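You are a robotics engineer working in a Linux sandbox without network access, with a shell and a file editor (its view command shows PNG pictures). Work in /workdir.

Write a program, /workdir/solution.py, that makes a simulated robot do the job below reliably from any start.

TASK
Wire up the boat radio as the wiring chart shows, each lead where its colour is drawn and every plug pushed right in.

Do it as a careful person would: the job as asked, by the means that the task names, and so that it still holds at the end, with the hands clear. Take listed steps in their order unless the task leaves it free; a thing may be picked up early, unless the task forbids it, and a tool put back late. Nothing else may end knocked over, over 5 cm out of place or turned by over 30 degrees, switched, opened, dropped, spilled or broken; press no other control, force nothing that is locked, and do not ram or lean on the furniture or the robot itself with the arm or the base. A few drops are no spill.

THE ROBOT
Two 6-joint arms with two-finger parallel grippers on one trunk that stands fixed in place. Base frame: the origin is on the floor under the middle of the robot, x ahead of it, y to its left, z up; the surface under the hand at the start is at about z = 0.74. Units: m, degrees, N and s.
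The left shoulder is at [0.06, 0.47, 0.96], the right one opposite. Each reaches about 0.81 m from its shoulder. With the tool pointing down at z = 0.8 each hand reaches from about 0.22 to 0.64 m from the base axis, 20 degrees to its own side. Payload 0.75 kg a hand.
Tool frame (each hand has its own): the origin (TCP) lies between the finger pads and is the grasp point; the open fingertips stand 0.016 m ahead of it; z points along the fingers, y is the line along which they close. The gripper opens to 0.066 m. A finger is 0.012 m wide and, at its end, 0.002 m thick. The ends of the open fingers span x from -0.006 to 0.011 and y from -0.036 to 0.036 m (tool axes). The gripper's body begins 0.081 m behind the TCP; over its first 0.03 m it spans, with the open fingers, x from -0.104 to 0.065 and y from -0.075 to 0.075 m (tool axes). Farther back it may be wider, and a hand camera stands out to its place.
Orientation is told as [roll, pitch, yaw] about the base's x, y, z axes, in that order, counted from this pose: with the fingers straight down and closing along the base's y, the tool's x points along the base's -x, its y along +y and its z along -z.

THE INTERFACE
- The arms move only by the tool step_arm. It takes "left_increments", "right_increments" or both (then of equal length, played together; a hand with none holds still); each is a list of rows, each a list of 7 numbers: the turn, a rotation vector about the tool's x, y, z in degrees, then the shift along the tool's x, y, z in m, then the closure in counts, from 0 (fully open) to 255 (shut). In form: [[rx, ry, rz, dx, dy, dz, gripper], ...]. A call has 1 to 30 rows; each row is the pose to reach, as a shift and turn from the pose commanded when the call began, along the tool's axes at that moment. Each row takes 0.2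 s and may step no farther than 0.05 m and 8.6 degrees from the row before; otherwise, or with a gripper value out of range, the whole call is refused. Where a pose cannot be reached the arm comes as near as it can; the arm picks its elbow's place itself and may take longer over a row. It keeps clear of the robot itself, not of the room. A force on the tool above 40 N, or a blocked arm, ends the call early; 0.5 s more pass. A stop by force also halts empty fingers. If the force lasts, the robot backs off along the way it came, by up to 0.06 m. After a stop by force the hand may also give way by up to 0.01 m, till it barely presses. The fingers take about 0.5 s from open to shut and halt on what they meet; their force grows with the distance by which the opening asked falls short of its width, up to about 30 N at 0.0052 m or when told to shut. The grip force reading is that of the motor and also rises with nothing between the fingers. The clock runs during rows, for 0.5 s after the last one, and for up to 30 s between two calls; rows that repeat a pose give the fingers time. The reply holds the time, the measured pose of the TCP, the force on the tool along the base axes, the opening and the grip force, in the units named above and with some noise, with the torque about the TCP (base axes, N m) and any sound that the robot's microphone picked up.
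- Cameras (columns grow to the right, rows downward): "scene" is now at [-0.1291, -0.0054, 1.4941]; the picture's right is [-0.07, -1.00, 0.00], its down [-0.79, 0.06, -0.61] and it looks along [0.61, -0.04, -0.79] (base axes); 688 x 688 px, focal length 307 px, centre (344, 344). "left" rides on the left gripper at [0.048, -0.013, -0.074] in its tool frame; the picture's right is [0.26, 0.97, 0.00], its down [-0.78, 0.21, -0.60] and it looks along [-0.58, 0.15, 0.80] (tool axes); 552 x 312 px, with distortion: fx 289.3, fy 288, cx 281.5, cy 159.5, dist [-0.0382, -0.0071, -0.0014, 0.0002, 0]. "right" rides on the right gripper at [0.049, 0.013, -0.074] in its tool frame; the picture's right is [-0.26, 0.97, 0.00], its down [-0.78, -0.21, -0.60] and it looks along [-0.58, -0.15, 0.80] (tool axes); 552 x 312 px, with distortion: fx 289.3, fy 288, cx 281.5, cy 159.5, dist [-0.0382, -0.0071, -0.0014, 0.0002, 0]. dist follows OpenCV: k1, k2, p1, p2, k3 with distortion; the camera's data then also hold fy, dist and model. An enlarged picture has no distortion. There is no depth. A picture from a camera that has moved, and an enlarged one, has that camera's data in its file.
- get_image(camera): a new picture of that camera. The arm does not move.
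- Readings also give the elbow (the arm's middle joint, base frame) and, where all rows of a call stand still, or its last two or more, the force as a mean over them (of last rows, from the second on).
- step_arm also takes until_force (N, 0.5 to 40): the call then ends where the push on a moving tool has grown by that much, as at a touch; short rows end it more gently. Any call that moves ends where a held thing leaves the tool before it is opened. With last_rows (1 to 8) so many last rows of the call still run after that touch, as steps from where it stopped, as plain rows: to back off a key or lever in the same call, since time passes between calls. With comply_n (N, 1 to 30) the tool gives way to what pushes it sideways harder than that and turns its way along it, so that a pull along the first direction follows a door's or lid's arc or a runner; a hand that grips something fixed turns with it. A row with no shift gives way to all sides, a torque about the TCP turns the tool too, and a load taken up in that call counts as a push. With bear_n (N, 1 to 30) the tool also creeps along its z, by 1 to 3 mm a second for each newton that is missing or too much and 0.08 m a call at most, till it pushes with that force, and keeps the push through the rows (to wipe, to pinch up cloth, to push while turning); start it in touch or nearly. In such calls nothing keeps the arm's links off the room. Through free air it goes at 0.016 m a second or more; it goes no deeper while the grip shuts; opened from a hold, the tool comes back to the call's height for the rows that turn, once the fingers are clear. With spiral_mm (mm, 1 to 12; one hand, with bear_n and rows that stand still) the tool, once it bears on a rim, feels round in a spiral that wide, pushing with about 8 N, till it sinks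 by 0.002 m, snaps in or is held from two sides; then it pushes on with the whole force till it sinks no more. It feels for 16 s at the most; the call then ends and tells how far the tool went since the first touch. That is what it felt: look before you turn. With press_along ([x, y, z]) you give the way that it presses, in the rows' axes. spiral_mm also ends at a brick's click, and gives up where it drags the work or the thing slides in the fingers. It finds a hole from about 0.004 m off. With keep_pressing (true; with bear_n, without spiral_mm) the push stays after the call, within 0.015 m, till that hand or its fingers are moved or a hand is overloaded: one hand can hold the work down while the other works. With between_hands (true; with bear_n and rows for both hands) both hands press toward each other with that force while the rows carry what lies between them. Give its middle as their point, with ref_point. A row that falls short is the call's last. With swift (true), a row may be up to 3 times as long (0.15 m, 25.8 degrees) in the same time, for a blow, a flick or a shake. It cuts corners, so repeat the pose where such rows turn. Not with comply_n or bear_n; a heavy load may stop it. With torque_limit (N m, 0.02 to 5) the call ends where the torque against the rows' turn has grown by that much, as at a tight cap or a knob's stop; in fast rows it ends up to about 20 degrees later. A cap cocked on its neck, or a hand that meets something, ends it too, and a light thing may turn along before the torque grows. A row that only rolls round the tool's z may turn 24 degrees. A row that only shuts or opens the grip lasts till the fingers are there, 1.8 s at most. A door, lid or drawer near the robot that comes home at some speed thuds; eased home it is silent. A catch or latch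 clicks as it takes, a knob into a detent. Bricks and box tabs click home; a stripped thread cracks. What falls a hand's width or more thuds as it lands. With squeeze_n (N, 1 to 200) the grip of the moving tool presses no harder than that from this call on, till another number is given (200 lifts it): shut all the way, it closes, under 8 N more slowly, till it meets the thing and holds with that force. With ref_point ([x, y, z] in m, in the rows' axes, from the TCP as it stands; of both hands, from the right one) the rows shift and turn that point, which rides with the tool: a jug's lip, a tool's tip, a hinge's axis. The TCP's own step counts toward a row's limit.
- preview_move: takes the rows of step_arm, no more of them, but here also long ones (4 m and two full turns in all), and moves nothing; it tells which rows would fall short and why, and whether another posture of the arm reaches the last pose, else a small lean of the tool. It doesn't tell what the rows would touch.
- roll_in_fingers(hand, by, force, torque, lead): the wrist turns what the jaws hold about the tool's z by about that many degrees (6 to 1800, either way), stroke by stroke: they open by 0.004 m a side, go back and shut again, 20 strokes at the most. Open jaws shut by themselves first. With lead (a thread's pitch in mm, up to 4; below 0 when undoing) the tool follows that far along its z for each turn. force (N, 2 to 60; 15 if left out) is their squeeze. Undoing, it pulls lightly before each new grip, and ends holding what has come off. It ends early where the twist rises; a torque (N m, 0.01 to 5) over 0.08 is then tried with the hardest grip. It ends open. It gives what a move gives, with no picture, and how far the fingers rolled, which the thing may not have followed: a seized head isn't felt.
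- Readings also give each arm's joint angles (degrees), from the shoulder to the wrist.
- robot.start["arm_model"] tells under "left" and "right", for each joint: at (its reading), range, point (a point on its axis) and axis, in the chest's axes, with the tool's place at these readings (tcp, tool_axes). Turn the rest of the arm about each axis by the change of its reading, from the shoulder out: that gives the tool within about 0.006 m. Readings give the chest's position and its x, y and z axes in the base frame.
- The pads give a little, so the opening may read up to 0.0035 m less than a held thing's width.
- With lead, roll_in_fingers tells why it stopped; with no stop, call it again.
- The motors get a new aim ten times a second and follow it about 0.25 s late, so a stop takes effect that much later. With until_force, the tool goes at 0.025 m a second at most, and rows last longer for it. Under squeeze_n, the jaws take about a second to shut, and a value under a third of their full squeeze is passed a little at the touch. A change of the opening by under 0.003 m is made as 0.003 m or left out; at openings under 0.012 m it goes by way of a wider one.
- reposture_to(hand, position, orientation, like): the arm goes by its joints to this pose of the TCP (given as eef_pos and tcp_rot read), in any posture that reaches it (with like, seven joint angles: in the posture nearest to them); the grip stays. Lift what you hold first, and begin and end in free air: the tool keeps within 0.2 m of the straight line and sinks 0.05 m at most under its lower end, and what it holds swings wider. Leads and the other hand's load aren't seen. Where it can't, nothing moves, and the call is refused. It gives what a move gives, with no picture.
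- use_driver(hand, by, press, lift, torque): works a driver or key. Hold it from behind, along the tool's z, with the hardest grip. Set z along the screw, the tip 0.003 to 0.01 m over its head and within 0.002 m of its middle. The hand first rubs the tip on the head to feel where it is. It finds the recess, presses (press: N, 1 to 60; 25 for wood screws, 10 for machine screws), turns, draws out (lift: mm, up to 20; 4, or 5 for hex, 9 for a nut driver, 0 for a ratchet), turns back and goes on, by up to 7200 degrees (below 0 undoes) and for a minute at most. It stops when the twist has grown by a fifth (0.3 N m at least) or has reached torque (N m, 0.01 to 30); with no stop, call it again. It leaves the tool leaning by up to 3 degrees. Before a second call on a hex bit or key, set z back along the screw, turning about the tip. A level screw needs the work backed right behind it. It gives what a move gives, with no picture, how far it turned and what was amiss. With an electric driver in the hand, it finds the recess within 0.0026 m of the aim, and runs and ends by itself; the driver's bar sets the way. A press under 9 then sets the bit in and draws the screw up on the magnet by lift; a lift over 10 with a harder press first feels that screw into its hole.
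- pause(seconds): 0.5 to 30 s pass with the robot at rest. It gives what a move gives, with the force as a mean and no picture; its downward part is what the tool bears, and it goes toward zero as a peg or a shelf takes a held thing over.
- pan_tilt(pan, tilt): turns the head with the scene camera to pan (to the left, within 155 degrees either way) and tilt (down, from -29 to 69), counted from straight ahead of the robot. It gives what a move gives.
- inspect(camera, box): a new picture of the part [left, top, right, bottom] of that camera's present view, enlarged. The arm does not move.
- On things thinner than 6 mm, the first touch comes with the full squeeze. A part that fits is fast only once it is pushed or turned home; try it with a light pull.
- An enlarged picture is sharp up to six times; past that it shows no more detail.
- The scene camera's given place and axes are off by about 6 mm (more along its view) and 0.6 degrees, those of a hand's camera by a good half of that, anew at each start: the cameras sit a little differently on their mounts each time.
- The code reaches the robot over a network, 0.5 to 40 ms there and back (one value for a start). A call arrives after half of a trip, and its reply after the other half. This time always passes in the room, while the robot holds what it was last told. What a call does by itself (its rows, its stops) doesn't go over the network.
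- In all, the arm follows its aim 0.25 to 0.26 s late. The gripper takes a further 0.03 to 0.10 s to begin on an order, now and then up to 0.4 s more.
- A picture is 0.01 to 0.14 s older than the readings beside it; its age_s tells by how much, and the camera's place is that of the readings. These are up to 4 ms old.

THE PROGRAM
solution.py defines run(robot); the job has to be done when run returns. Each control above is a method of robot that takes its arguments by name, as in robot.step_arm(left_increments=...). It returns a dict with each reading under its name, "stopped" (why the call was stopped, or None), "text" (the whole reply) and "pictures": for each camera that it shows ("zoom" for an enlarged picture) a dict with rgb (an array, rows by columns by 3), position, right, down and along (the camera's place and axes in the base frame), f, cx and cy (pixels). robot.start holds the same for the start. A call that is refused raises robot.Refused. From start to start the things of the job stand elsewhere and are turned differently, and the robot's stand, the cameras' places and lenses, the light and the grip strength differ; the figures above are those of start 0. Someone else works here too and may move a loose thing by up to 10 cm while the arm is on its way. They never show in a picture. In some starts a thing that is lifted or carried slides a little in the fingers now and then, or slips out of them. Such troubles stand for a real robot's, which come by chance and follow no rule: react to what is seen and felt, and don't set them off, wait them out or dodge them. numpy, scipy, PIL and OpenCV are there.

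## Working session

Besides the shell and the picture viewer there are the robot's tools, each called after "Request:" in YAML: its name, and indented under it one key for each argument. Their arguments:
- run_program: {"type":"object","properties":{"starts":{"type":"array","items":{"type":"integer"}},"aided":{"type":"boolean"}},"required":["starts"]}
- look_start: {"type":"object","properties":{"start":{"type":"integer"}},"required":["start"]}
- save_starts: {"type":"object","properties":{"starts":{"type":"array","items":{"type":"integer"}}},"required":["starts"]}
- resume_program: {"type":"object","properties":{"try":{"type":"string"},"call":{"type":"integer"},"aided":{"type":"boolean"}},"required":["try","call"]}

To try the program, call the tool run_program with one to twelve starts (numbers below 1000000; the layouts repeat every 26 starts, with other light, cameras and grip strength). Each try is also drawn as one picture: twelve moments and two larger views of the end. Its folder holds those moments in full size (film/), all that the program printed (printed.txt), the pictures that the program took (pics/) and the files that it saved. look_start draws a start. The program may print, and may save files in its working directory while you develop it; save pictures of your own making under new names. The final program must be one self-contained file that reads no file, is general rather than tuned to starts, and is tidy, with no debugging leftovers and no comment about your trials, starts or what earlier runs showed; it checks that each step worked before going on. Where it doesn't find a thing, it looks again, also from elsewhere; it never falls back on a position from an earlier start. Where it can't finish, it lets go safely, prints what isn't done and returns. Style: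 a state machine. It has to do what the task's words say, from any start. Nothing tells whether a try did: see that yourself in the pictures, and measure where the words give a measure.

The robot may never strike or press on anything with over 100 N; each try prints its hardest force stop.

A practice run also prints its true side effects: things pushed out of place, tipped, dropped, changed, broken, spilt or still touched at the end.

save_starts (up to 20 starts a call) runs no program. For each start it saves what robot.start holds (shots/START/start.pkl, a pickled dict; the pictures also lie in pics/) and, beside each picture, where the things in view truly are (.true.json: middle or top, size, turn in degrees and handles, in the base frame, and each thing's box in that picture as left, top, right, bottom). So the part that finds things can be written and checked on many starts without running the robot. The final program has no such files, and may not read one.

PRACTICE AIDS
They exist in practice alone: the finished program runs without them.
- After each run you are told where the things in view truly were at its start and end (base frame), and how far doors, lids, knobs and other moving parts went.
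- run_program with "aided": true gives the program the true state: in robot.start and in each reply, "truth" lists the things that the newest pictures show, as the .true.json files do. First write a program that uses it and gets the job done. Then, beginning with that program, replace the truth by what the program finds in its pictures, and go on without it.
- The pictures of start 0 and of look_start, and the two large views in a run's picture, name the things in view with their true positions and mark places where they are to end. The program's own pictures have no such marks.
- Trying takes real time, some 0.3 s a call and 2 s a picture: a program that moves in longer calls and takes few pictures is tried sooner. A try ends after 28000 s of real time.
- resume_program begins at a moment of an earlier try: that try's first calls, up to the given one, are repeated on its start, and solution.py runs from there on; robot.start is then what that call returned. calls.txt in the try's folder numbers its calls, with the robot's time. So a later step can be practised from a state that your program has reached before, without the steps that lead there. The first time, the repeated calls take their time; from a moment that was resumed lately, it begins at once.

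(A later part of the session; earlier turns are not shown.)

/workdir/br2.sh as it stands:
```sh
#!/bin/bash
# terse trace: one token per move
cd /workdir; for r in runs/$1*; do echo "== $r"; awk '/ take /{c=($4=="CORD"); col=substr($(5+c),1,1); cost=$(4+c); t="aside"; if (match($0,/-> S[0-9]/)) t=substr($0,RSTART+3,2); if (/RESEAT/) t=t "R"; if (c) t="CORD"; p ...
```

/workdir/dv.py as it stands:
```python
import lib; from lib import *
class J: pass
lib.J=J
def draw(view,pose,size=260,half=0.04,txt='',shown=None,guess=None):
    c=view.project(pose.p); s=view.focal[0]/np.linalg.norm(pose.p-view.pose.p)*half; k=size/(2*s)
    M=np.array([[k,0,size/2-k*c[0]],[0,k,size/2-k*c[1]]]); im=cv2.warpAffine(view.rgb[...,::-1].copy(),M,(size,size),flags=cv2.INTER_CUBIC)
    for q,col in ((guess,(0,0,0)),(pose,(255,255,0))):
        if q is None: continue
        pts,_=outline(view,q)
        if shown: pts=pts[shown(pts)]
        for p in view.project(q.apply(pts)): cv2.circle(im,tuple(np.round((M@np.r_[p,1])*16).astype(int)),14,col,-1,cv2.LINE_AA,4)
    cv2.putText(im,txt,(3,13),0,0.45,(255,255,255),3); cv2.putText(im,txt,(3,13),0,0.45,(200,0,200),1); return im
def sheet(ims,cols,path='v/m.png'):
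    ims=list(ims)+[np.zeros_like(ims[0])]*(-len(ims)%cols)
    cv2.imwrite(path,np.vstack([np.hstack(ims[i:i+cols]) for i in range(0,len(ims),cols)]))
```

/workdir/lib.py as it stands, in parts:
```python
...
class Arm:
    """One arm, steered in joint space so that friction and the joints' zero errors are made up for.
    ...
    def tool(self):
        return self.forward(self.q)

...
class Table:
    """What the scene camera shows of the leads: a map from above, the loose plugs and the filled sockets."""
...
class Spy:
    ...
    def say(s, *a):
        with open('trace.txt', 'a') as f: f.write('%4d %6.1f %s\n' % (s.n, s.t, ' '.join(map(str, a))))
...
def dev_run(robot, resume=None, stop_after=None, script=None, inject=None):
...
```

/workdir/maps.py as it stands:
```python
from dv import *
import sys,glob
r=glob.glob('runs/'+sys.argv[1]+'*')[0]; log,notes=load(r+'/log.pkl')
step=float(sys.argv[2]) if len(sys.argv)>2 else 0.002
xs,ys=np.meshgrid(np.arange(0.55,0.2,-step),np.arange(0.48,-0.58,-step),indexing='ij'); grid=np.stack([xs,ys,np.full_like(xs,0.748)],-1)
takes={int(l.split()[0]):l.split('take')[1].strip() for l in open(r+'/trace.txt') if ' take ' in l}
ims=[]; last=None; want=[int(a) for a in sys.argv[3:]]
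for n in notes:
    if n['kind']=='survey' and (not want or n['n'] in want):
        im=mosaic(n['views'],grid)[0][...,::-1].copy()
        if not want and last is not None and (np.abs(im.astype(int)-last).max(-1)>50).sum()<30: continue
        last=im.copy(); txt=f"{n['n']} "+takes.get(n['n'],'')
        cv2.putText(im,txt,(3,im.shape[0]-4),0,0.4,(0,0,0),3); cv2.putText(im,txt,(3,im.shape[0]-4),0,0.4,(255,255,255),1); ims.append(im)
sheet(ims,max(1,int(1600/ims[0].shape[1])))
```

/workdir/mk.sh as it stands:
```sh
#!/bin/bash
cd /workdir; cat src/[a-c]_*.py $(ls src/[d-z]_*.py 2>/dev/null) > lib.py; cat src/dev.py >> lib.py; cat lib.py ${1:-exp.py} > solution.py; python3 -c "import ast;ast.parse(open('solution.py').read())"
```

Request:
resume_program:
  try: "runs/030_start161"
  call: 269

```text
start 161: the program ran to its end; ended at 720 s after 172 calls; force stops 0; side effects: none; picture: runs/031_start161/film.png
truly, at the start (base frame, m): yellow radio lead middle [0.314, 0.057, 0.743]; yellow radio plug middle [0.417, 0.117, 0.748], turned -84.0 degrees; yellow radio plug middle [0.43, 0.022, 0.748], turned -83.0 degrees; red radio lead middle [0.254, 0.143, 0.744]; red radio plug middle [0.375, 0.158, 0.748], turned -106.0 degrees; red radio plug middle [0.343, 0.066, 0.748], turned -105.0 degrees; green radio lead middle [0.345, 0.351, 0.743]; green radio plug middle [0.465, 0.348, 0.748], turned -116.0 degrees; green radio plug middle [0.423, 0.261, 0.748], turned -115.0 degrees; white radio lead middle [0.277, -0.418, 0.743]; white radio plug middle [0.338, -0.315, 0.748], turned -54.0 degrees; white radio plug middle [0.395, -0.393, 0.748], turned -54.0 degrees; blue radio lead middle [0.357, -0.327, 0.743]; blue radio plug middle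 [0.418, -0.224, 0.748], turned -54.0 degrees; blue radio plug middle [0.474, -0.302, 0.748], turned -54.0 degrees; wiring chart middle [0.769, -0.04, 0.948], turned -92.0 degrees
truly, at the end (base frame, m): yellow radio lead middle [0.309, 0.053, 0.743]; yellow radio plug middle [0.434, 0.17, 0.748], turned -42.0 degrees; yellow radio plug middle [0.318, -0.112, 0.748], turned -162.0 degrees; red radio lead middle [0.402, 0.07, 0.775]; red radio plug middle [0.505, 0.028, 0.78], turned -109.0 degrees; red radio plug middle [0.505, 0.12, 0.78], turned -90.0 degrees; green radio lead middle [0.406, -0.13, 0.768]; green radio plug middle [0.505, -0.024, 0.78], turned 90.0 degrees; green radio plug middle [0.505, -0.225, 0.78], turned -90.0 degrees; white radio lead middle [0.284, -0.387, 0.743]; white radio plug middle [0.34, -0.25, 0.748], turned -44.0 degrees; white radio plug middle [0.412, -0.477, 0.748], turned -114.0 degrees; blue radio lead middle [0.43, -0.277, 0.779]; blue radio plug middle [0.505, -0.128, 0.78], turned 90.0 degrees; blue radio plug middle [0.505, -0.42, 0.78], turned -90.0 degrees
```

```bash
cd /workdir && ./br2.sh 031; python3 maps.py 031_start161 0.002
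```

```text
== runs/031_start161
 269:gS4 310:gS7+ 358:bS6 402:bS9
 gaps 2:0.2 3:0.2 4:0.2 6:-0.2 7:-0.1 9:-0.2 loose yyww cpu 0.9
```

View /workdir/v/m.png

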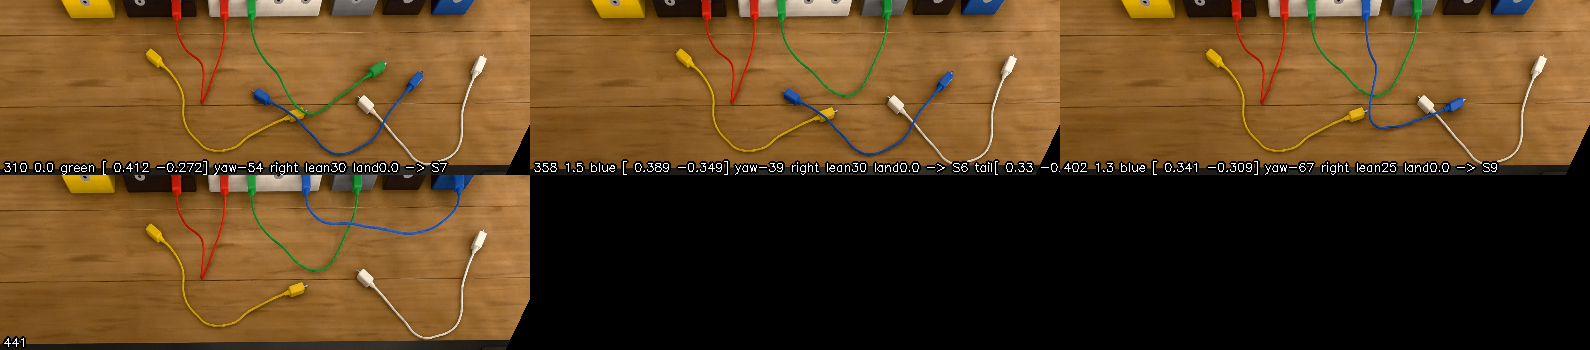

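```bash
cd /workdir && cat > exp_faults.py <<'E'
def inject(job, spy):
    rng = np.random.default_rng(int(abs(spy.start['left_eef_pos'][0]) * 1e4))
    plain_send = Arm.send
    def send(arm, aims):
        p = {'hoist': 0.04, 'line_up': 0.05, 'enter': 0.015, 'lay_down': 0.04, 'push_home': 0.01}.get(spy.state, 0)
        if arm.closure == 255 and arm.width > 0.01 and rng.random() < p:
            k = len(aims) // 2
            if k: plain_send(arm, aims[:k])
            spy.say('PRINT FAULT drop in', spy.state, 'z %.2f' % arm.tool.p[2])
            spy.step_arm(**{arm.side + '_increments': [[0, 0, 0, 0, 0, 0, 150]] * 3})
            return plain_send(arm, aims[k:])
        return plain_send(arm, aims)
    Arm.send = send
    plain_find = Table.find_plugs
    def find(table, colour):
        if table.gaps and rng.random() < 0.02:
            spy.say('PRINT FAULT blind', colour); return []
        return plain_find(table, colour)
    Table.find_plugs = find
def run(robot): dev_run(robot, inject=inject)
E
./mk.sh exp_faults.py
```

```text
(no output)
```

Request:
run_program:
  starts: [32,33,34,35,36,37]
  aided: true

```text
start 32: the program ran to its end; ended at 1152 s after 734 calls; force stops 0; side effects: none; picture: runs/032_start32/film.png
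truly, at the start (base frame, m): yellow radio lead middle [0.344, -0.065, 0.743]; yellow radio plug middle [0.458, -0.027, 0.748], turned -96.0 degrees; yellow radio plug middle [0.449, -0.123, 0.748], turned -96.0 degrees; red radio lead middle [0.329, 0.071, 0.743]; red radio plug middle [0.443, 0.106, 0.748], turned -96.0 degrees; red radio plug middle [0.432, 0.011, 0.748], turned -96.0 degrees; green radio lead middle [0.363, 0.238, 0.743]; green radio plug middle [0.48, 0.263, 0.748], turned -102.0 degrees; green radio plug middle [0.46, 0.169, 0.748], turned -102.0 degrees; white radio lead middle [0.27, -0.274, 0.743]; white radio plug middle [0.373, -0.213, 0.748], turned -83.0 degrees; white radio plug middle [0.385, -0.308, 0.748], turned -83.0 degrees; blue radio lead middle [0.244, -0.161, 0.743]; blue radio plug middle [0.31, -0.062, 0.748], turned -57.0 degrees; blue radio plug middle [0.362, -0.142, 0.748], turned -57.0 degrees
truly, at the end (base frame, m): yellow radio lead middle [0.397, 0.246, 0.764]; yellow radio plug middle [0.505, 0.295, 0.78], turned -75.0 degrees; yellow radio plug middle [0.505, 0.19, 0.78], turned -90.0 degrees; red radio lead middle [0.399, 0.081, 0.768]; red radio plug middle [0.505, 0.028, 0.78], turned -90.0 degrees; red radio plug middle [0.505, 0.12, 0.78], turned 90.0 degrees; green radio lead middle [0.43, -0.12, 0.763]; green radio plug middle [0.505, -0.225, 0.78], turned -90.0 degrees; green radio plug middle [0.505, -0.024, 0.78], turned -90.0 degrees; white radio lead middle [0.415, -0.2, 0.764]; white radio plug middle [0.505, -0.325, 0.78], turned 90.0 degrees; white radio plug middle [0.505, -0.076, 0.78], turned 90.0 degrees; blue radio lead middle [0.429, -0.274, 0.767]; blue radio plug middle [0.505,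 -0.128, 0.78], turned -90.0 degrees; blue radio plug middle [0.505, -0.42, 0.78], turned -90.0 degrees
line_up: the red plug is not in the fingers (they are 0.0000 m apart)
line_up: the red plug is not in the fingers (they are 0.0000 m apart)
line_up: the yellow plug sits badly in the fingers
take_cord: the yellow cord is not in the fingers
take: the yellow plug sits badly in the fingers
take: the yellow plug sits badly in the fingers
take: the yellow plug sits badly in the fingers
line_up: the yellow plug is not in the fingers (they are 0.0000 m apart)
line_up: the blue plug is not in the fingers (they are 0.0000 m apart)
take: the white plug sits badly in the fingers
done: all ten plugs are right in

start 33: the program ran to its end; ended at 1518 s after 940 calls; force stops 0; side effects: none; picture: runs/032_start33/film.png
truly, at the start (base frame, m): yellow radio lead middle [0.356, -0.044, 0.743]; yellow radio plug middle [0.463, 0.012, 0.748], turned -87.0 degrees; yellow radio plug middle [0.468, -0.083, 0.748], turned -87.0 degrees; red radio lead middle [0.302, 0.049, 0.744]; red radio plug middle [0.423, 0.058, 0.748], turned -109.0 degrees; red radio plug middle [0.388, -0.032, 0.748], turned -109.0 degrees; green radio lead middle [0.36, 0.235, 0.743]; green radio plug middle [0.443, 0.321, 0.748], turned -68.0 degrees; green radio plug middle [0.48, 0.232, 0.748], turned -68.0 degrees; white radio lead middle [0.315, -0.412, 0.743]; white radio plug middle [0.38, -0.311, 0.748], turned -56.0 degrees; white radio plug middle [0.433, -0.391, 0.748], turned -56.0 degrees; blue radio lead middle [0.343, -0.262, 0.743]; blue radio plug middle [0.427, -0.18, 0.748], turned -67.0 degrees; blue radio plug middle [0.464, -0.268, 0.748], turned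 -67.0 degrees
truly, at the end (base frame, m): yellow radio lead middle [0.398, 0.244, 0.76]; yellow radio plug middle [0.505, 0.295, 0.78], turned -90.0 degrees; yellow radio plug middle [0.505, 0.19, 0.78], turned -90.0 degrees; red radio lead middle [0.398, 0.078, 0.758]; red radio plug middle [0.505, 0.12, 0.78], turned -90.0 degrees; red radio plug middle [0.505, 0.028, 0.78], turned -90.0 degrees; green radio lead middle [0.406, -0.131, 0.77]; green radio plug middle [0.505, -0.024, 0.78], turned 90.0 degrees; green radio plug middle [0.505, -0.225, 0.78], turned -90.0 degrees; white radio lead middle [0.417, -0.202, 0.767]; white radio plug middle [0.505, -0.076, 0.78], turned 90.0 degrees; white radio plug middle [0.505, -0.325, 0.78], turned -89.0 degrees; blue radio lead middle [0.427, -0.274, 0.769]; blue radio plug middle [0.505, -0.42, 0.78], turned 90.0 degrees; blue radio plug middle [0.505, -0.128, 0.78], turned 90.0 degrees
hoist: the white plug is not in the fingers (they are 0.0000 m apart)
line_up: the yellow plug is not in the fingers (they are 0.0000 m apart)
line_up: the blue plug sits badly in the fingers
enter: the blue plug is not in the fingers (they are 0.0000 m apart)
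enter: the green plug is not in the fingers (they are 0.0000 m apart)
line_up: the green plug is not in the fingers (they are 0.0000 m apart)
line_up: the red plug is not in the fingers (they are 0.0000 m apart)
take: the red plug sits badly in the fingers
hoist: the white plug is not in the fingers (they are 0.0000 m apart)
hoist: the red plug is not in the fingers (they are 0.0000 m apart)
enter: the white plug is not in the fingers (they are 0.0000 m apart)
enter: the red plug is not in the fingers (they are 0.0000 m apart)
done: all ten plugs are right in

start 34: the program ran to its end; ended at 1005 s after 630 calls; force stops 0; side effects: none; picture: runs/032_start34/film.png
truly, at the start (base frame, m): yellow radio lead middle [0.305, -0.087, 0.743]; yellow radio plug middle [0.387, 0.001, 0.748], turned -67.0 degrees; yellow radio plug middle [0.425, -0.087, 0.748], turned -66.0 degrees; red radio lead middle [0.347, 0.069, 0.743]; red radio plug middle [0.456, 0.119, 0.748], turned -89.0 degrees; red radio plug middle [0.458, 0.023, 0.748], turned -89.0 degrees; green radio lead middle [0.298, 0.351, 0.743]; green radio plug middle [0.414, 0.321, 0.748], turned -128.0 degrees; green radio plug middle [0.355, 0.245, 0.748], turned -128.0 degrees; white radio lead middle [0.355, -0.368, 0.743]; white radio plug middle [0.45, -0.295, 0.748], turned -76.0 degrees; white radio plug middle [0.474, -0.388, 0.748], turned -76.0 degrees; blue radio lead middle [0.257, -0.251, 0.743]; blue radio plug middle [0.324, -0.152, 0.748], turned -58.0 degrees; blue radio plug middle [0.375, -0.233, 0.748], turned -58.0 degrees
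truly, at the end (base frame, m): yellow radio lead middle [0.398, 0.244, 0.76]; yellow radio plug middle [0.505, 0.295, 0.78], turned -90.0 degrees; yellow radio plug middle [0.505, 0.19, 0.78], turned -90.0 degrees; red radio lead middle [0.401, 0.081, 0.776]; red radio plug middle [0.505, 0.028, 0.78], turned -90.0 degrees; red radio plug middle [0.505, 0.12, 0.78], turned 49.0 degrees; green radio lead middle [0.407, -0.119, 0.762]; green radio plug middle [0.505, -0.225, 0.78], turned -90.0 degrees; green radio plug middle [0.505, -0.024, 0.78], turned 90.0 degrees; white radio lead middle [0.413, -0.201, 0.772]; white radio plug middle [0.505, -0.076, 0.78], turned -90.0 degrees; white radio plug middle [0.505, -0.325, 0.78], turned -90.0 degrees; blue radio lead middle [0.429, -0.276, 0.772]; blue radio plug middle [0.505, -0.42, 0.78], turned 90.0 degrees; blue radio plug middle [0.505, -0.128, 0.78], turned -90.0 degrees
hoist: the white plug is not in the fingers (they are 0.0000 m apart)
done: all ten plugs are right in

start 35: the program ran to its end; ended at 992 s after 615 calls; force stops 0; side effects: none; picture: runs/032_start35/film.png
truly, at the start (base frame, m): yellow radio lead middle [0.292, 0.031, 0.744]; yellow radio plug middle [0.391, 0.099, 0.748], turned -79.0 degrees; yellow radio plug middle [0.409, 0.004, 0.748], turned -79.0 degrees; red radio lead middle [0.297, -0.014, 0.743]; red radio plug middle [0.396, 0.055, 0.748], turned -79.0 degrees; red radio plug middle [0.414, -0.04, 0.748], turned -79.0 degrees; green radio lead middle [0.3, 0.225, 0.743]; green radio plug middle [0.357, 0.33, 0.748], turned -52.0 degrees; green radio plug middle [0.416, 0.253, 0.748], turned -52.0 degrees; white radio lead middle [0.277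, -0.276, 0.744]; white radio plug middle [0.391, -0.307, 0.748], turned -133.0 degrees; white radio plug middle [0.33, -0.387, 0.748], turned -128.0 degrees; blue radio lead middle [0.328, -0.227, 0.743]; blue radio plug middle [0.395, -0.128, 0.748], turned -58.0 degrees; blue radio plug middle [0.446, -0.209, 0.748], turned -58.0 degrees; wiring chart middle [0.748, -0.11, 0.948], turned -96.0 degrees
truly, at the end (base frame, m): yellow radio lead middle [0.398, 0.246, 0.771]; yellow radio plug middle [0.505, 0.19, 0.78], turned -90.0 degrees; yellow radio plug middle [0.505, 0.295, 0.78], turned 90.0 degrees; red radio lead middle [0.402, 0.071, 0.776]; red radio plug middle [0.505, 0.028, 0.78], turned -73.0 degrees; red radio plug middle [0.505, 0.12, 0.78], turned -90.0 degrees; green radio lead middle [0.406, -0.127, 0.763]; green radio plug middle [0.505, -0.225, 0.78], turned 90.0 degrees; green radio plug middle [0.505, -0.024, 0.78], turned 90.0 degrees; white radio lead middle [0.415, -0.205, 0.774]; white radio plug middle [0.505, -0.325, 0.78], turned 90.0 degrees; white radio plug middle [0.505, -0.076, 0.78], turned -90.0 degrees; blue radio lead middle [0.43, -0.274, 0.762]; blue radio plug middle [0.505, -0.128, 0.78], turned -90.0 degrees; blue radio plug middle [0.505, -0.42, 0.78], turned -90.0 degrees
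hoist: the green plug is not in the fingers (they are 0.0000 m apart)
hoist: the white plug is not in the fingers (they are 0.0000 m apart)
line_up: the white plug is not in the fingers (they are 0.0000 m apart)
done: all ten plugs are right in

start 36: the program ran to its end; ended at 1087 s after 668 calls; force stops 0; side effects: none; picture: runs/032_start36/film.png
truly, at the start (base frame, m): yellow radio lead middle [0.313, -0.06, 0.743]; yellow radio plug middle [0.416, 0.001, 0.748], turned -83.0 degrees; yellow radio plug middle [0.427, -0.094, 0.748], turned -83.0 degrees; red radio lead middle [0.34, 0.141, 0.743]; red radio plug middle [0.458, 0.147, 0.748], turned -108.0 degrees; red radio plug middle [0.428, 0.058, 0.748], turned -111.0 degrees; green radio lead middle [0.355, 0.251, 0.744]; green radio plug middle [0.428, 0.343, 0.748], turned -59.0 degrees; green radio plug middle [0.476, 0.261, 0.748], turned -65.0 degrees; white radio lead middle [0.319, -0.396, 0.743]; white radio plug middle [0.422, -0.335, 0.748], turned -83.0 degrees; white radio plug middle [0.434, -0.43, 0.748], turned -83.0 degrees; blue radio lead middle [0.353, -0.274, 0.743]; blue radio plug middle [0.423, -0.177, 0.748], turned -59.0 degrees; blue radio plug middle [0.472, -0.26, 0.748], turned -59.0 degrees
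truly, at the end (base frame, m): yellow radio lead middle [0.398, 0.243, 0.76]; yellow radio plug middle [0.505, 0.295, 0.78], turned -90.0 degrees; yellow radio plug middle [0.505, 0.19, 0.78], turned -90.0 degrees; red radio lead middle [0.398, 0.073, 0.772]; red radio plug middle [0.505, 0.028, 0.78], turned 90.0 degrees; red radio plug middle [0.505, 0.12, 0.78], turned -90.0 degrees; green radio lead middle [0.407, -0.13, 0.765]; green radio plug middle [0.505, -0.024, 0.78], turned 90.0 degrees; green radio plug middle [0.505, -0.225, 0.78], turned -90.0 degrees; white radio lead middle [0.416, -0.206, 0.769]; white radio plug middle [0.505, -0.325, 0.78], turned 90.0 degrees; white radio plug middle [0.505, -0.076, 0.78], turned -90.0 degrees; blue radio lead middle [0.427, -0.274, 0.769]; blue radio plug middle [0.505, -0.128, 0.78], turned -90.0 degrees; blue radio plug middle [0.505, -0.42, 0.78], turned -90.0 degrees
hoist: the green plug is not in the fingers (they are 0.0000 m apart)
done: all ten plugs are right in

start 37: the program ran to its end; ended at 1032 s after 639 calls; force stops 0; side effects: none; picture: runs/032_start37/film.png
truly, at the start (base frame, m): yellow radio lead middle [0.301, -0.098, 0.743]; yellow radio plug middle [0.389, -0.018, 0.748], turned -71.0 degrees; yellow radio plug middle [0.42, -0.109, 0.748], turned -71.0 degrees; red radio lead middle [0.309, 0.079, 0.743]; red radio plug middle [0.411, 0.142, 0.748], turned -82.0 degrees; red radio plug middle [0.424, 0.047, 0.748], turned -82.0 degrees; green radio lead middle [0.295, 0.319, 0.743]; green radio plug middle [0.414, 0.33, 0.748], turned -108.0 degrees; green radio plug middle [0.384, 0.239, 0.748], turned -108.0 degrees; white radio lead middle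 [0.285, -0.402, 0.743]; white radio plug middle [0.354, -0.304, 0.748], turned -59.0 degrees; white radio plug middle [0.404, -0.386, 0.748], turned -59.0 degrees; blue radio lead middle [0.308, -0.237, 0.743]; blue radio plug middle [0.399, -0.159, 0.748], turned -73.0 degrees; blue radio plug middle [0.427, -0.251, 0.748], turned -73.0 degrees
truly, at the end (base frame, m): yellow radio lead middle [0.398, 0.244, 0.76]; yellow radio plug middle [0.505, 0.295, 0.78], turned -90.0 degrees; yellow radio plug middle [0.505, 0.19, 0.78], turned -90.0 degrees; red radio lead middle [0.402, 0.082, 0.776]; red radio plug middle [0.505, 0.028, 0.78], turned -91.0 degrees; red radio plug middle [0.505, 0.12, 0.78], turned 70.0 degrees; green radio lead middle [0.406, -0.125, 0.762]; green radio plug middle [0.505, -0.225, 0.78], turned 90.0 degrees; green radio plug middle [0.505, -0.024, 0.78], turned -90.0 degrees; white radio lead middle [0.415, -0.203, 0.778]; white radio plug middle [0.505, -0.076, 0.78], turned 90.0 degrees; white radio plug middle [0.505, -0.325, 0.78], turned -90.0 degrees; blue radio lead middle [0.428, -0.273, 0.769]; blue radio plug middle [0.505, -0.128, 0.78], turned -90.0 degrees; blue radio plug middle [0.505, -0.42, 0.78], turned -90.0 degrees
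hoist: the green plug is not in the fingers (they are 0.0000 m apart)
line_up: the blue plug is not in the fingers (they are 0.0000 m apart)
line_up: the white plug is not in the fingers (they are 0.0000 m apart)
done: all ten plugs are right in
```

```bash
cd /workdir && ./br2.sh 032
```

```text
== runs/032_start32
 44:waside 67:baside 90:gaside 113:rS3 155:rS2 !!FAULT drop in line_up z 0.80 !!line_up: the red plug is not in the fingers (they are 0.0000 174:rS2 !!FAULT drop in line_up z 0.80 !!line_up: the red plug is not in the fingers (they are 0.0000 193:rS2 233:yS1 !!line_up: the yellow plug sits badly in the fingers 257:yS0 302:yCORD(15.1) !!take_cord: the yellow cord is not in the fingers 313:yS1 !!take: the yellow plug sits badly in the fingers 329:yS1(7.1) !!take: the yellow plug sits badly in the fingers 344:yS1(7.5) !!take: the yellow plug sits badly in the fingers 359:yS1(9.6) !!FAULT drop in line_up z 0.80 !!line_up: the yellow plug is not in the fingers (they are 0.0 382:yS1 !!FAULT drop in push_home z 0.79 421:gaside 444:gS4 490:gS7 529:bS6 571:bS9 !!FAULT drop in line_up z 0.80 !!line_up: the blue plug is not in the fingers (they are 0.000 591:bS9 !!FAULT blind yellow 631:wS5 !!take: the white plug sits badly in the fingers 648:wS5 !!FAULT blind blue 694:wS8 !!done: all ten plugs are right in
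 gaps 0:0.9 1:0.8 2:-0.1 3:0.3 4:0.2 5:-0.6 6:-0.1 7:-0.4 8:-0.6 9:-0.6 loose cpu 1.0
== runs/032_start33
 44:waside !!FAULT drop in hoist z 1.21 !!hoist: the white plug is not in the fingers (they are 0.0000 65:raside 88:gaside 111:yS0 154:yS1 !!FAULT drop in line_up z 0.82 !!line_up: the yellow plug is not in the fingers (they are 0.0 176:yS1 215 325.4 SLOW choose 7.8 215:gaside 240:waside 262:bS6 !!line_up: the blue plug sits badly in the fingers 287:waside 310:bS6 !!FAULT drop in enter z 0.79 !!enter: the blue plug is not in the fingers (they are 0.0000 343:baside 366:gS4 !!FAULT drop in push_home z 0.80 !!FAULT blind red LOOK 415:gS7 !!FAULT drop in enter z 0.79 !!enter: the green plug is not in the fingers (they are 0.0000 441:gCORD(15.7) 456:gS7 !!FAULT drop in line_up z 0.82 !!line_up: the green plug is not in the fingers (they are 0.00 477:gS7 517:rS2 !!FAULT drop in line_up z 0.91 !!line_up: the red plug is not in the fingers (they are 0.0000 540:rS2 !!take: the red plug sits badly in the fingers 554:baside(7.6) 576:wS5 !!FAULT drop in hoist z 1.03 !!hoist: the white plug is not in the fingers (they are 0.0000 593:rS3 !!FAULT drop in hoist z 1.21 !!hoist: the red plug is not in the fingers (they are 0.0000 m 612:waside(7.7) 637:wS5 !!FAULT drop in enter z 0.79 !!enter: the white plug is not in the fingers (they are 0.0000 !!FAULT blind green 668:wS5 709:wS8 747:bS6 792:bS9 !!FAULT blind green 826:rS2 871:rS3 !!FAULT drop in enter z 0.79 !!enter: the red plug is not in the fingers (they are 0.0000 m 899:rS3 !!done: all ten plugs are right in
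 gaps 0:-0.2 1:0.9 2:-0.1 3:-0.0 4:-0.0 5:-0.3 6:-0.3 7:-0.7 8:-0.7 9:-0.4 loose cpu 1.0
== runs/032_start34
 44:baside 67:gaside !!FAULT drop in lay_down z 0.79 94:rS3 138:rS2 176:yS0 221:yS1 261:gaside 285:gS7 328:gS4 366:waside !!FAULT drop in hoist z 1.18 !!hoist: the white plug is not in the fingers (they are 0.0000 !!FAULT blind yellow 388:baside 411:bS6 453:bS9 492:wS5 538:wS8 !!FAULT drop in enter z 0.79 576:yS1R 603:yS0R !!done: all ten plugs are right in
 gaps 0:1.5 1:1.1 2:0.1 3:0.2 4:0.6 5:-0.2 6:-0.1 7:-0.3 8:-0.7 9:-0.5 loose cpu 1.3
== runs/032_start35
 48 56.2 SLOW choose 6.4 48:waside 71 100.5 SLOW choose 7.0 71:waside 93:bS6 136:bS9 !!FAULT drop in push_home z 0.79 178:gaside !!FAULT drop in hoist z 1.17 !!hoist: the green plug is not in the fingers (they are 0.0000 199:gaside 222:gaside 247:yS1 291:yS0 328:rS2 371:rS3 411:gS7 457:gS4 496:wS5 !!FAULT drop in hoist z 1.20 !!hoist: the white plug is not in the fingers (they are 0.0000 517:wS5 560:wS8 !!FAULT drop in line_up z 0.80 !!line_up: the white plug is not in the fingers (they are 0.00 579:wS8 !!FAULT drop in push_home z 0.79 !!done: all ten plugs are right in
 gaps 0:-0.1 1:0.9 2:0.0 3:0.0 4:0.0 5:-0.3 6:-0.2 7:-0.4 8:-0.5 9:-0.5 loose cpu 1.1
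== runs/032_start36
 44:baside 66:gaside !!FAULT drop in hoist z 0.80 !!hoist: the green plug is not in the fingers (they are 0.0000 84:gaside(7.1) 108:yS0 !!FAULT blind blue LOOK 162:yS1 !!FAULT drop in push_home z 0.79 !!FAULT blind red LOOK 206:gaside 230:rS2 !!FAULT blind blue LOOK 284:rS3 323:gS4 367:gS7 404:baside 427:waside 450:wS5 494:wS8 533:bS6 !!FAULT drop in push_home z 0.79 576:bS9 612:yS0R 640:yS1R !!done: all ten plugs are right in
 gaps 0:1.3 1:1.4 2:0.4 3:0.3 4:0.6 5:-0.4 6:-0.2 7:0.2 8:-0.7 9:-0.2 loose cpu 1.2
== runs/032_start37
 44:waside !!FAULT drop in hoist z 1.09 69:rS3 !!FAULT drop in push_home z 0.79 110:rS2 150:gaside !!FAULT drop in hoist z 1.21 !!hoist: the green plug is not in the fingers (they are 0.0000 168:gaside !!FAULT drop in lay_down z 0.77 194:yS0 236:yS1 272:waside 296:baside 319:gaside 343:gS4 387:gS7 425:bS6 466:bS9 !!FAULT drop in line_up z 0.82 !!line_up: the blue plug is not in the fingers (they are 0.000 486:bS9 !!FAULT blind yellow 524:wS5 !!FAULT drop in hoist z 1.08 !!line_up: the white plug is not in the fingers (they are 0.00 547:wS5 595:wS8+ !!done: all ten plugs are right in
 gaps 0:-0.1 1:0.2 2:-0.2 3:-0.0 4:-0.2 5:-0.4 6:-0.3 7:-0.4 8:-0.6 9:-0.3 loose cpu 1.0
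```

```bash
cd /workdir && awk '$1>=233 && $1<=366' runs/032_start32/trace.txt | grep -vE "shove|gaps|true|survey|choose|let_go|recover|draw_out" | cut -c1-150 | sed 's/  */ /g'; echo; awk '$1>=262 && $1<=280' runs/032_start33/trace.txt | grep -vE "shove|gaps|true|survey|choose|let_go" | cut -c1-150| sed 's/  */ /g';  python3 maps.py 032_start32 0.0016 233 257 302 313 329 359
```

```text
 233 359.4 take 0.6 yellow [ 0.454 -0.029] yaw-4 left lean30 land0.0 -> S1 tail[0.33 0.42]
 236 366.0 fit share 1.00 moved [ 0.9 -0.5 0.1] [-0.2 -0.1 -2.2] w 30.0 vs truth [-3.3 -2.3 0.1] -0.1 0.1
 240 370.1 fit share 0.98 moved [-0.2 0.2 0.5] [0.1 0.2 0.2] w 14.8 vs truth [-3.7 -1.9 0.1] 0.3 0.2
 240 370.1 hoist 
 245 387.0 line_up 
 247 389.6 fit share 0.78 moved [-0. -0.2 0.6] [-0.1 -2.7 0.2] w 14.8 vs truth [-1.6 -1.6 2.1] -0.3 -9.1
 247 389.6 fit share 0.95 moved [-0.1 -0.2 -0.6] [ -0.1 -10.2 0.4] w 14.8 vs truth [-1.6 -1.6 0.9] -0.1 -1.6
 247 389.6 PRINT line_up: the yellow plug sits badly in the fingers
 247 389.6 put_back 
 247 389.6 lay_down 
 257 403.0 take 1.1 yellow [0.438 0.203] yaw-1 left lean25 land0.0 -> S0 tail[ 0.43 -0.03]
 260 408.4 fit share 0.91 moved [ 0.2 -0.2 0.1] [-0.3 -0.1 1.6] w 30.0 vs truth [-1.2 -1.3 0.1] -154.8 0.1
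 266 415.1 fit share 0.91 moved [ 0.5 -0. 1.5] [ 0.3 -2.6 -0.3] w 14.8 vs truth [-1.7 -2.3 1.2] 172.0 2.9
 266 415.1 fit share 0.93 moved [ 0.4 -0.1 1.5] [ 0.3 -3.2 -0.6] w 14.8 vs truth [-1.7 -2.4 1.3] 171.8 3.4
 266 415.1 fit share 0.89 moved [ 0.4 -0.1 1.6] [ 0.3 -3.1 -0.5] w 14.8 vs truth [-1.7 -2.3 1.3] 171.9 3.3
 266 415.1 hoist 
 271 432.2 line_up 
 273 435.1 fit share 0.96 moved [ 0.2 0. -0.7] [-0.1 3. 0.3] w 14.8 vs truth [-1. -2.1 0.5] 79.5 0.1
 276 438.2 fit share 1.00 moved [-0. -0. -0.] [-0.1 1.1 0. ] w 14.8 vs truth [-1. -1.9 -0.1] -76.7 -1.0
 276 438.2 locate 3 shift [ 0.2 -0.2 0.1]
 276 438.2 enter 
 283 449.2 push_home 
 302 479.6 take CORD 15.1 yellow [0.413 0.084] yaw120 left lean10B land0.0 -> [0.39 0.22] yaw120
 306 488.7 PRINT take_cord: the yellow cord is not in the fingers
 313 496.4 take 5.2 yellow [0.43 0.009] yaw-72 left lean30 land0.016 -> S1
 316 503.1 fit share 0.55 moved [ 0.3 -5.6 0. ] [-0. 0. -0.7] w 30.0 vs truth [-4.9 -3.7 -5. ] -15.1 22.0
 316 503.1 fit share 0.52 moved [ 1.4 -3.1 0.1] [-5.8 10.6 -0.7] w 30.0 vs truth [-4.4 -4.1 -1.9] -15.6 11.5
 316 503.1 fit share 0.45 moved [ 1.6 -1.4 2.7] [-4.2 -0.3 -8.2] w 30.0 vs truth [-5.6 -3.7 4.7] -22.6 22.6
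 322 510.1 fit share 0.66 moved [-1.3 0.2 0.9] [ 0. 0.6 -0.1] w 14.8 vs truth [ 1.6 -14.6 -3.5] -3.9 14.5
 322 510.1 fit share 0.81 moved [-9.6 0.6 0.6] [0.1 9.1 0.4] w 14.8 vs truth [-0.5 -6.7 -3.7] -3.4 5.9
 322 510.1 fit share 0.96 moved [-12.6 -0.1 2.6] [ 0.1 12.3 2. ] w 14.8 vs truth [-2.1 -3.9 -1.7] -1.8 2.7
 322 510.1 PRINT take: the yellow plug sits badly in the fingers
 329 518.5 take 7.1 yellow [0.424 0.022] yaw-71 left lean25 land0.024 -> S1
 332 525.2 fit share 0.73 moved [ 1.1 -1.6 0.1] [-0. 0.2 8.4] w 30.0 vs truth [-1.9 -3.4 -3.9] -1.1 13.8
 332 525.2 fit share 0.77 moved [-1.2 -0.1 2.3] [-0.5 11.8 9. ] w 30.0 vs truth [-3.3 -0.8 1.3] -0.4 2.2
 332 525.2 fit share 0.69 moved [-1. 2.5 -0.2] [-0.9 6.8 8.5] w 30.0 vs truth [-3.7 -0.2 2.8] -1.0 7.1
 337 531.2 fit share 0.69 moved [ 0.1 -0.2 -0. ] [-0.1 -0.2 -0.5] w 14.8 vs truth [ 0.8 -11.5 -4.4] -0.6 17.2
 337 531.2 fit share 1.00 moved [-8.9 0.6 3.7] [-0.7 14.8 -0.7] w 14.8 vs truth [-2.5 -3.2 -0.7] -0.9 2.3
 337 531.2 PRINT take: the yellow plug sits badly in the fingers
 344 539.1 take 7.5 yellow [0.42 0.027] yaw-68 left lean30 land0.024 -> S1
 347 545.6 fit share 0.63 moved [ 0.9 -1.8 0.1] [-0. -0.2 6.8] w 30.0 vs truth [-2.2 -3.2 -2.9] -1.3 12.2
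 347 545.6 fit share 0.91 moved [-1. -0.2 1.3] [-1.7 12.2 7.3] w 30.0 vs truth [-3.6 -1. 1.3] -0.9 -0.3
 347 545.6 fit share 0.58 moved [-0.8 1.7 1.3] [-1.3 -6.5 3.3] w 30.0 vs truth [-4.7 -0.6 5.3] -4.7 18.4
 352 551.8 fit share 0.76 moved [-0.5 -0.1 -0.5] [-0.1 -1.8 -0. ] w 14.8 vs truth [-0.5 -5.9 -0.4] -1.3 3.3
 352 551.8 fit share 0.93 moved [-4.3 0.3 -1.5] [-0.4 -0.3 0.1] w 14.8 vs truth [-2. -2.3 -0.5] -1.2 1.9
 352 551.8 PRINT take: the yellow plug sits badly in the fingers
 359 559.7 take 9.6 yellow [0.414 0.03 ] yaw-69 left lean35 land0.016 -> S1
 362 566.4 fit share 0.73 moved [ 1.6 -1.7 0.1] [-0.1 -0.1 7.7] w 30.0 vs truth [-2.8 -3.7 -2.9] -0.8 11.1
 362 566.4 fit share 0.62 moved [-0. 0.2 1.3] [-0.5 9.9 8.1] w 30.0 vs truth [-3.7 -1.7 1.3] -0.3 1.1
 362 566.4 fit share 0.58 moved [0.2 1.4 2.2] [0.5 0.6 1.6] w 30.0 vs truth [-5.3 -1.6 6.2] -6.9 10.4

 262 418.4 take 2.4 blue [ 0.429 -0.178] yaw22 right lean25 land0.0 -> S6 tail[ 0.39 -0.35]
 265 424.0 fit share 0.94 moved [ 0.5 0. -0. ] [-0.4 -0.6 0.6] w 29.7 vs truth [ 2.3 2.5 -0. ] -0.4 0.6
 270 429.3 fit share 0.98 moved [-1.8 0.1 2.1] [ 0.6 1. -0.2] w 14.8 vs truth [0.2 2.1 1.6] 0.5 -0.9
 270 429.3 draw_out 
 270 429.3 hoist 
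 275 443.6 line_up 
 277 446.2 fit share 0.96 moved [ 0. -0.1 -1.1] [-0.3 -7.7 -0.3] w 14.8 vs truth [-0.3 2.4 1.2] -0.3 -2.3
 277 446.2 PRINT line_up: the blue plug sits badly in the fingers
 277 446.2 recover 
 277 446.2 put_back 
 277 446.2 lay_down 
```

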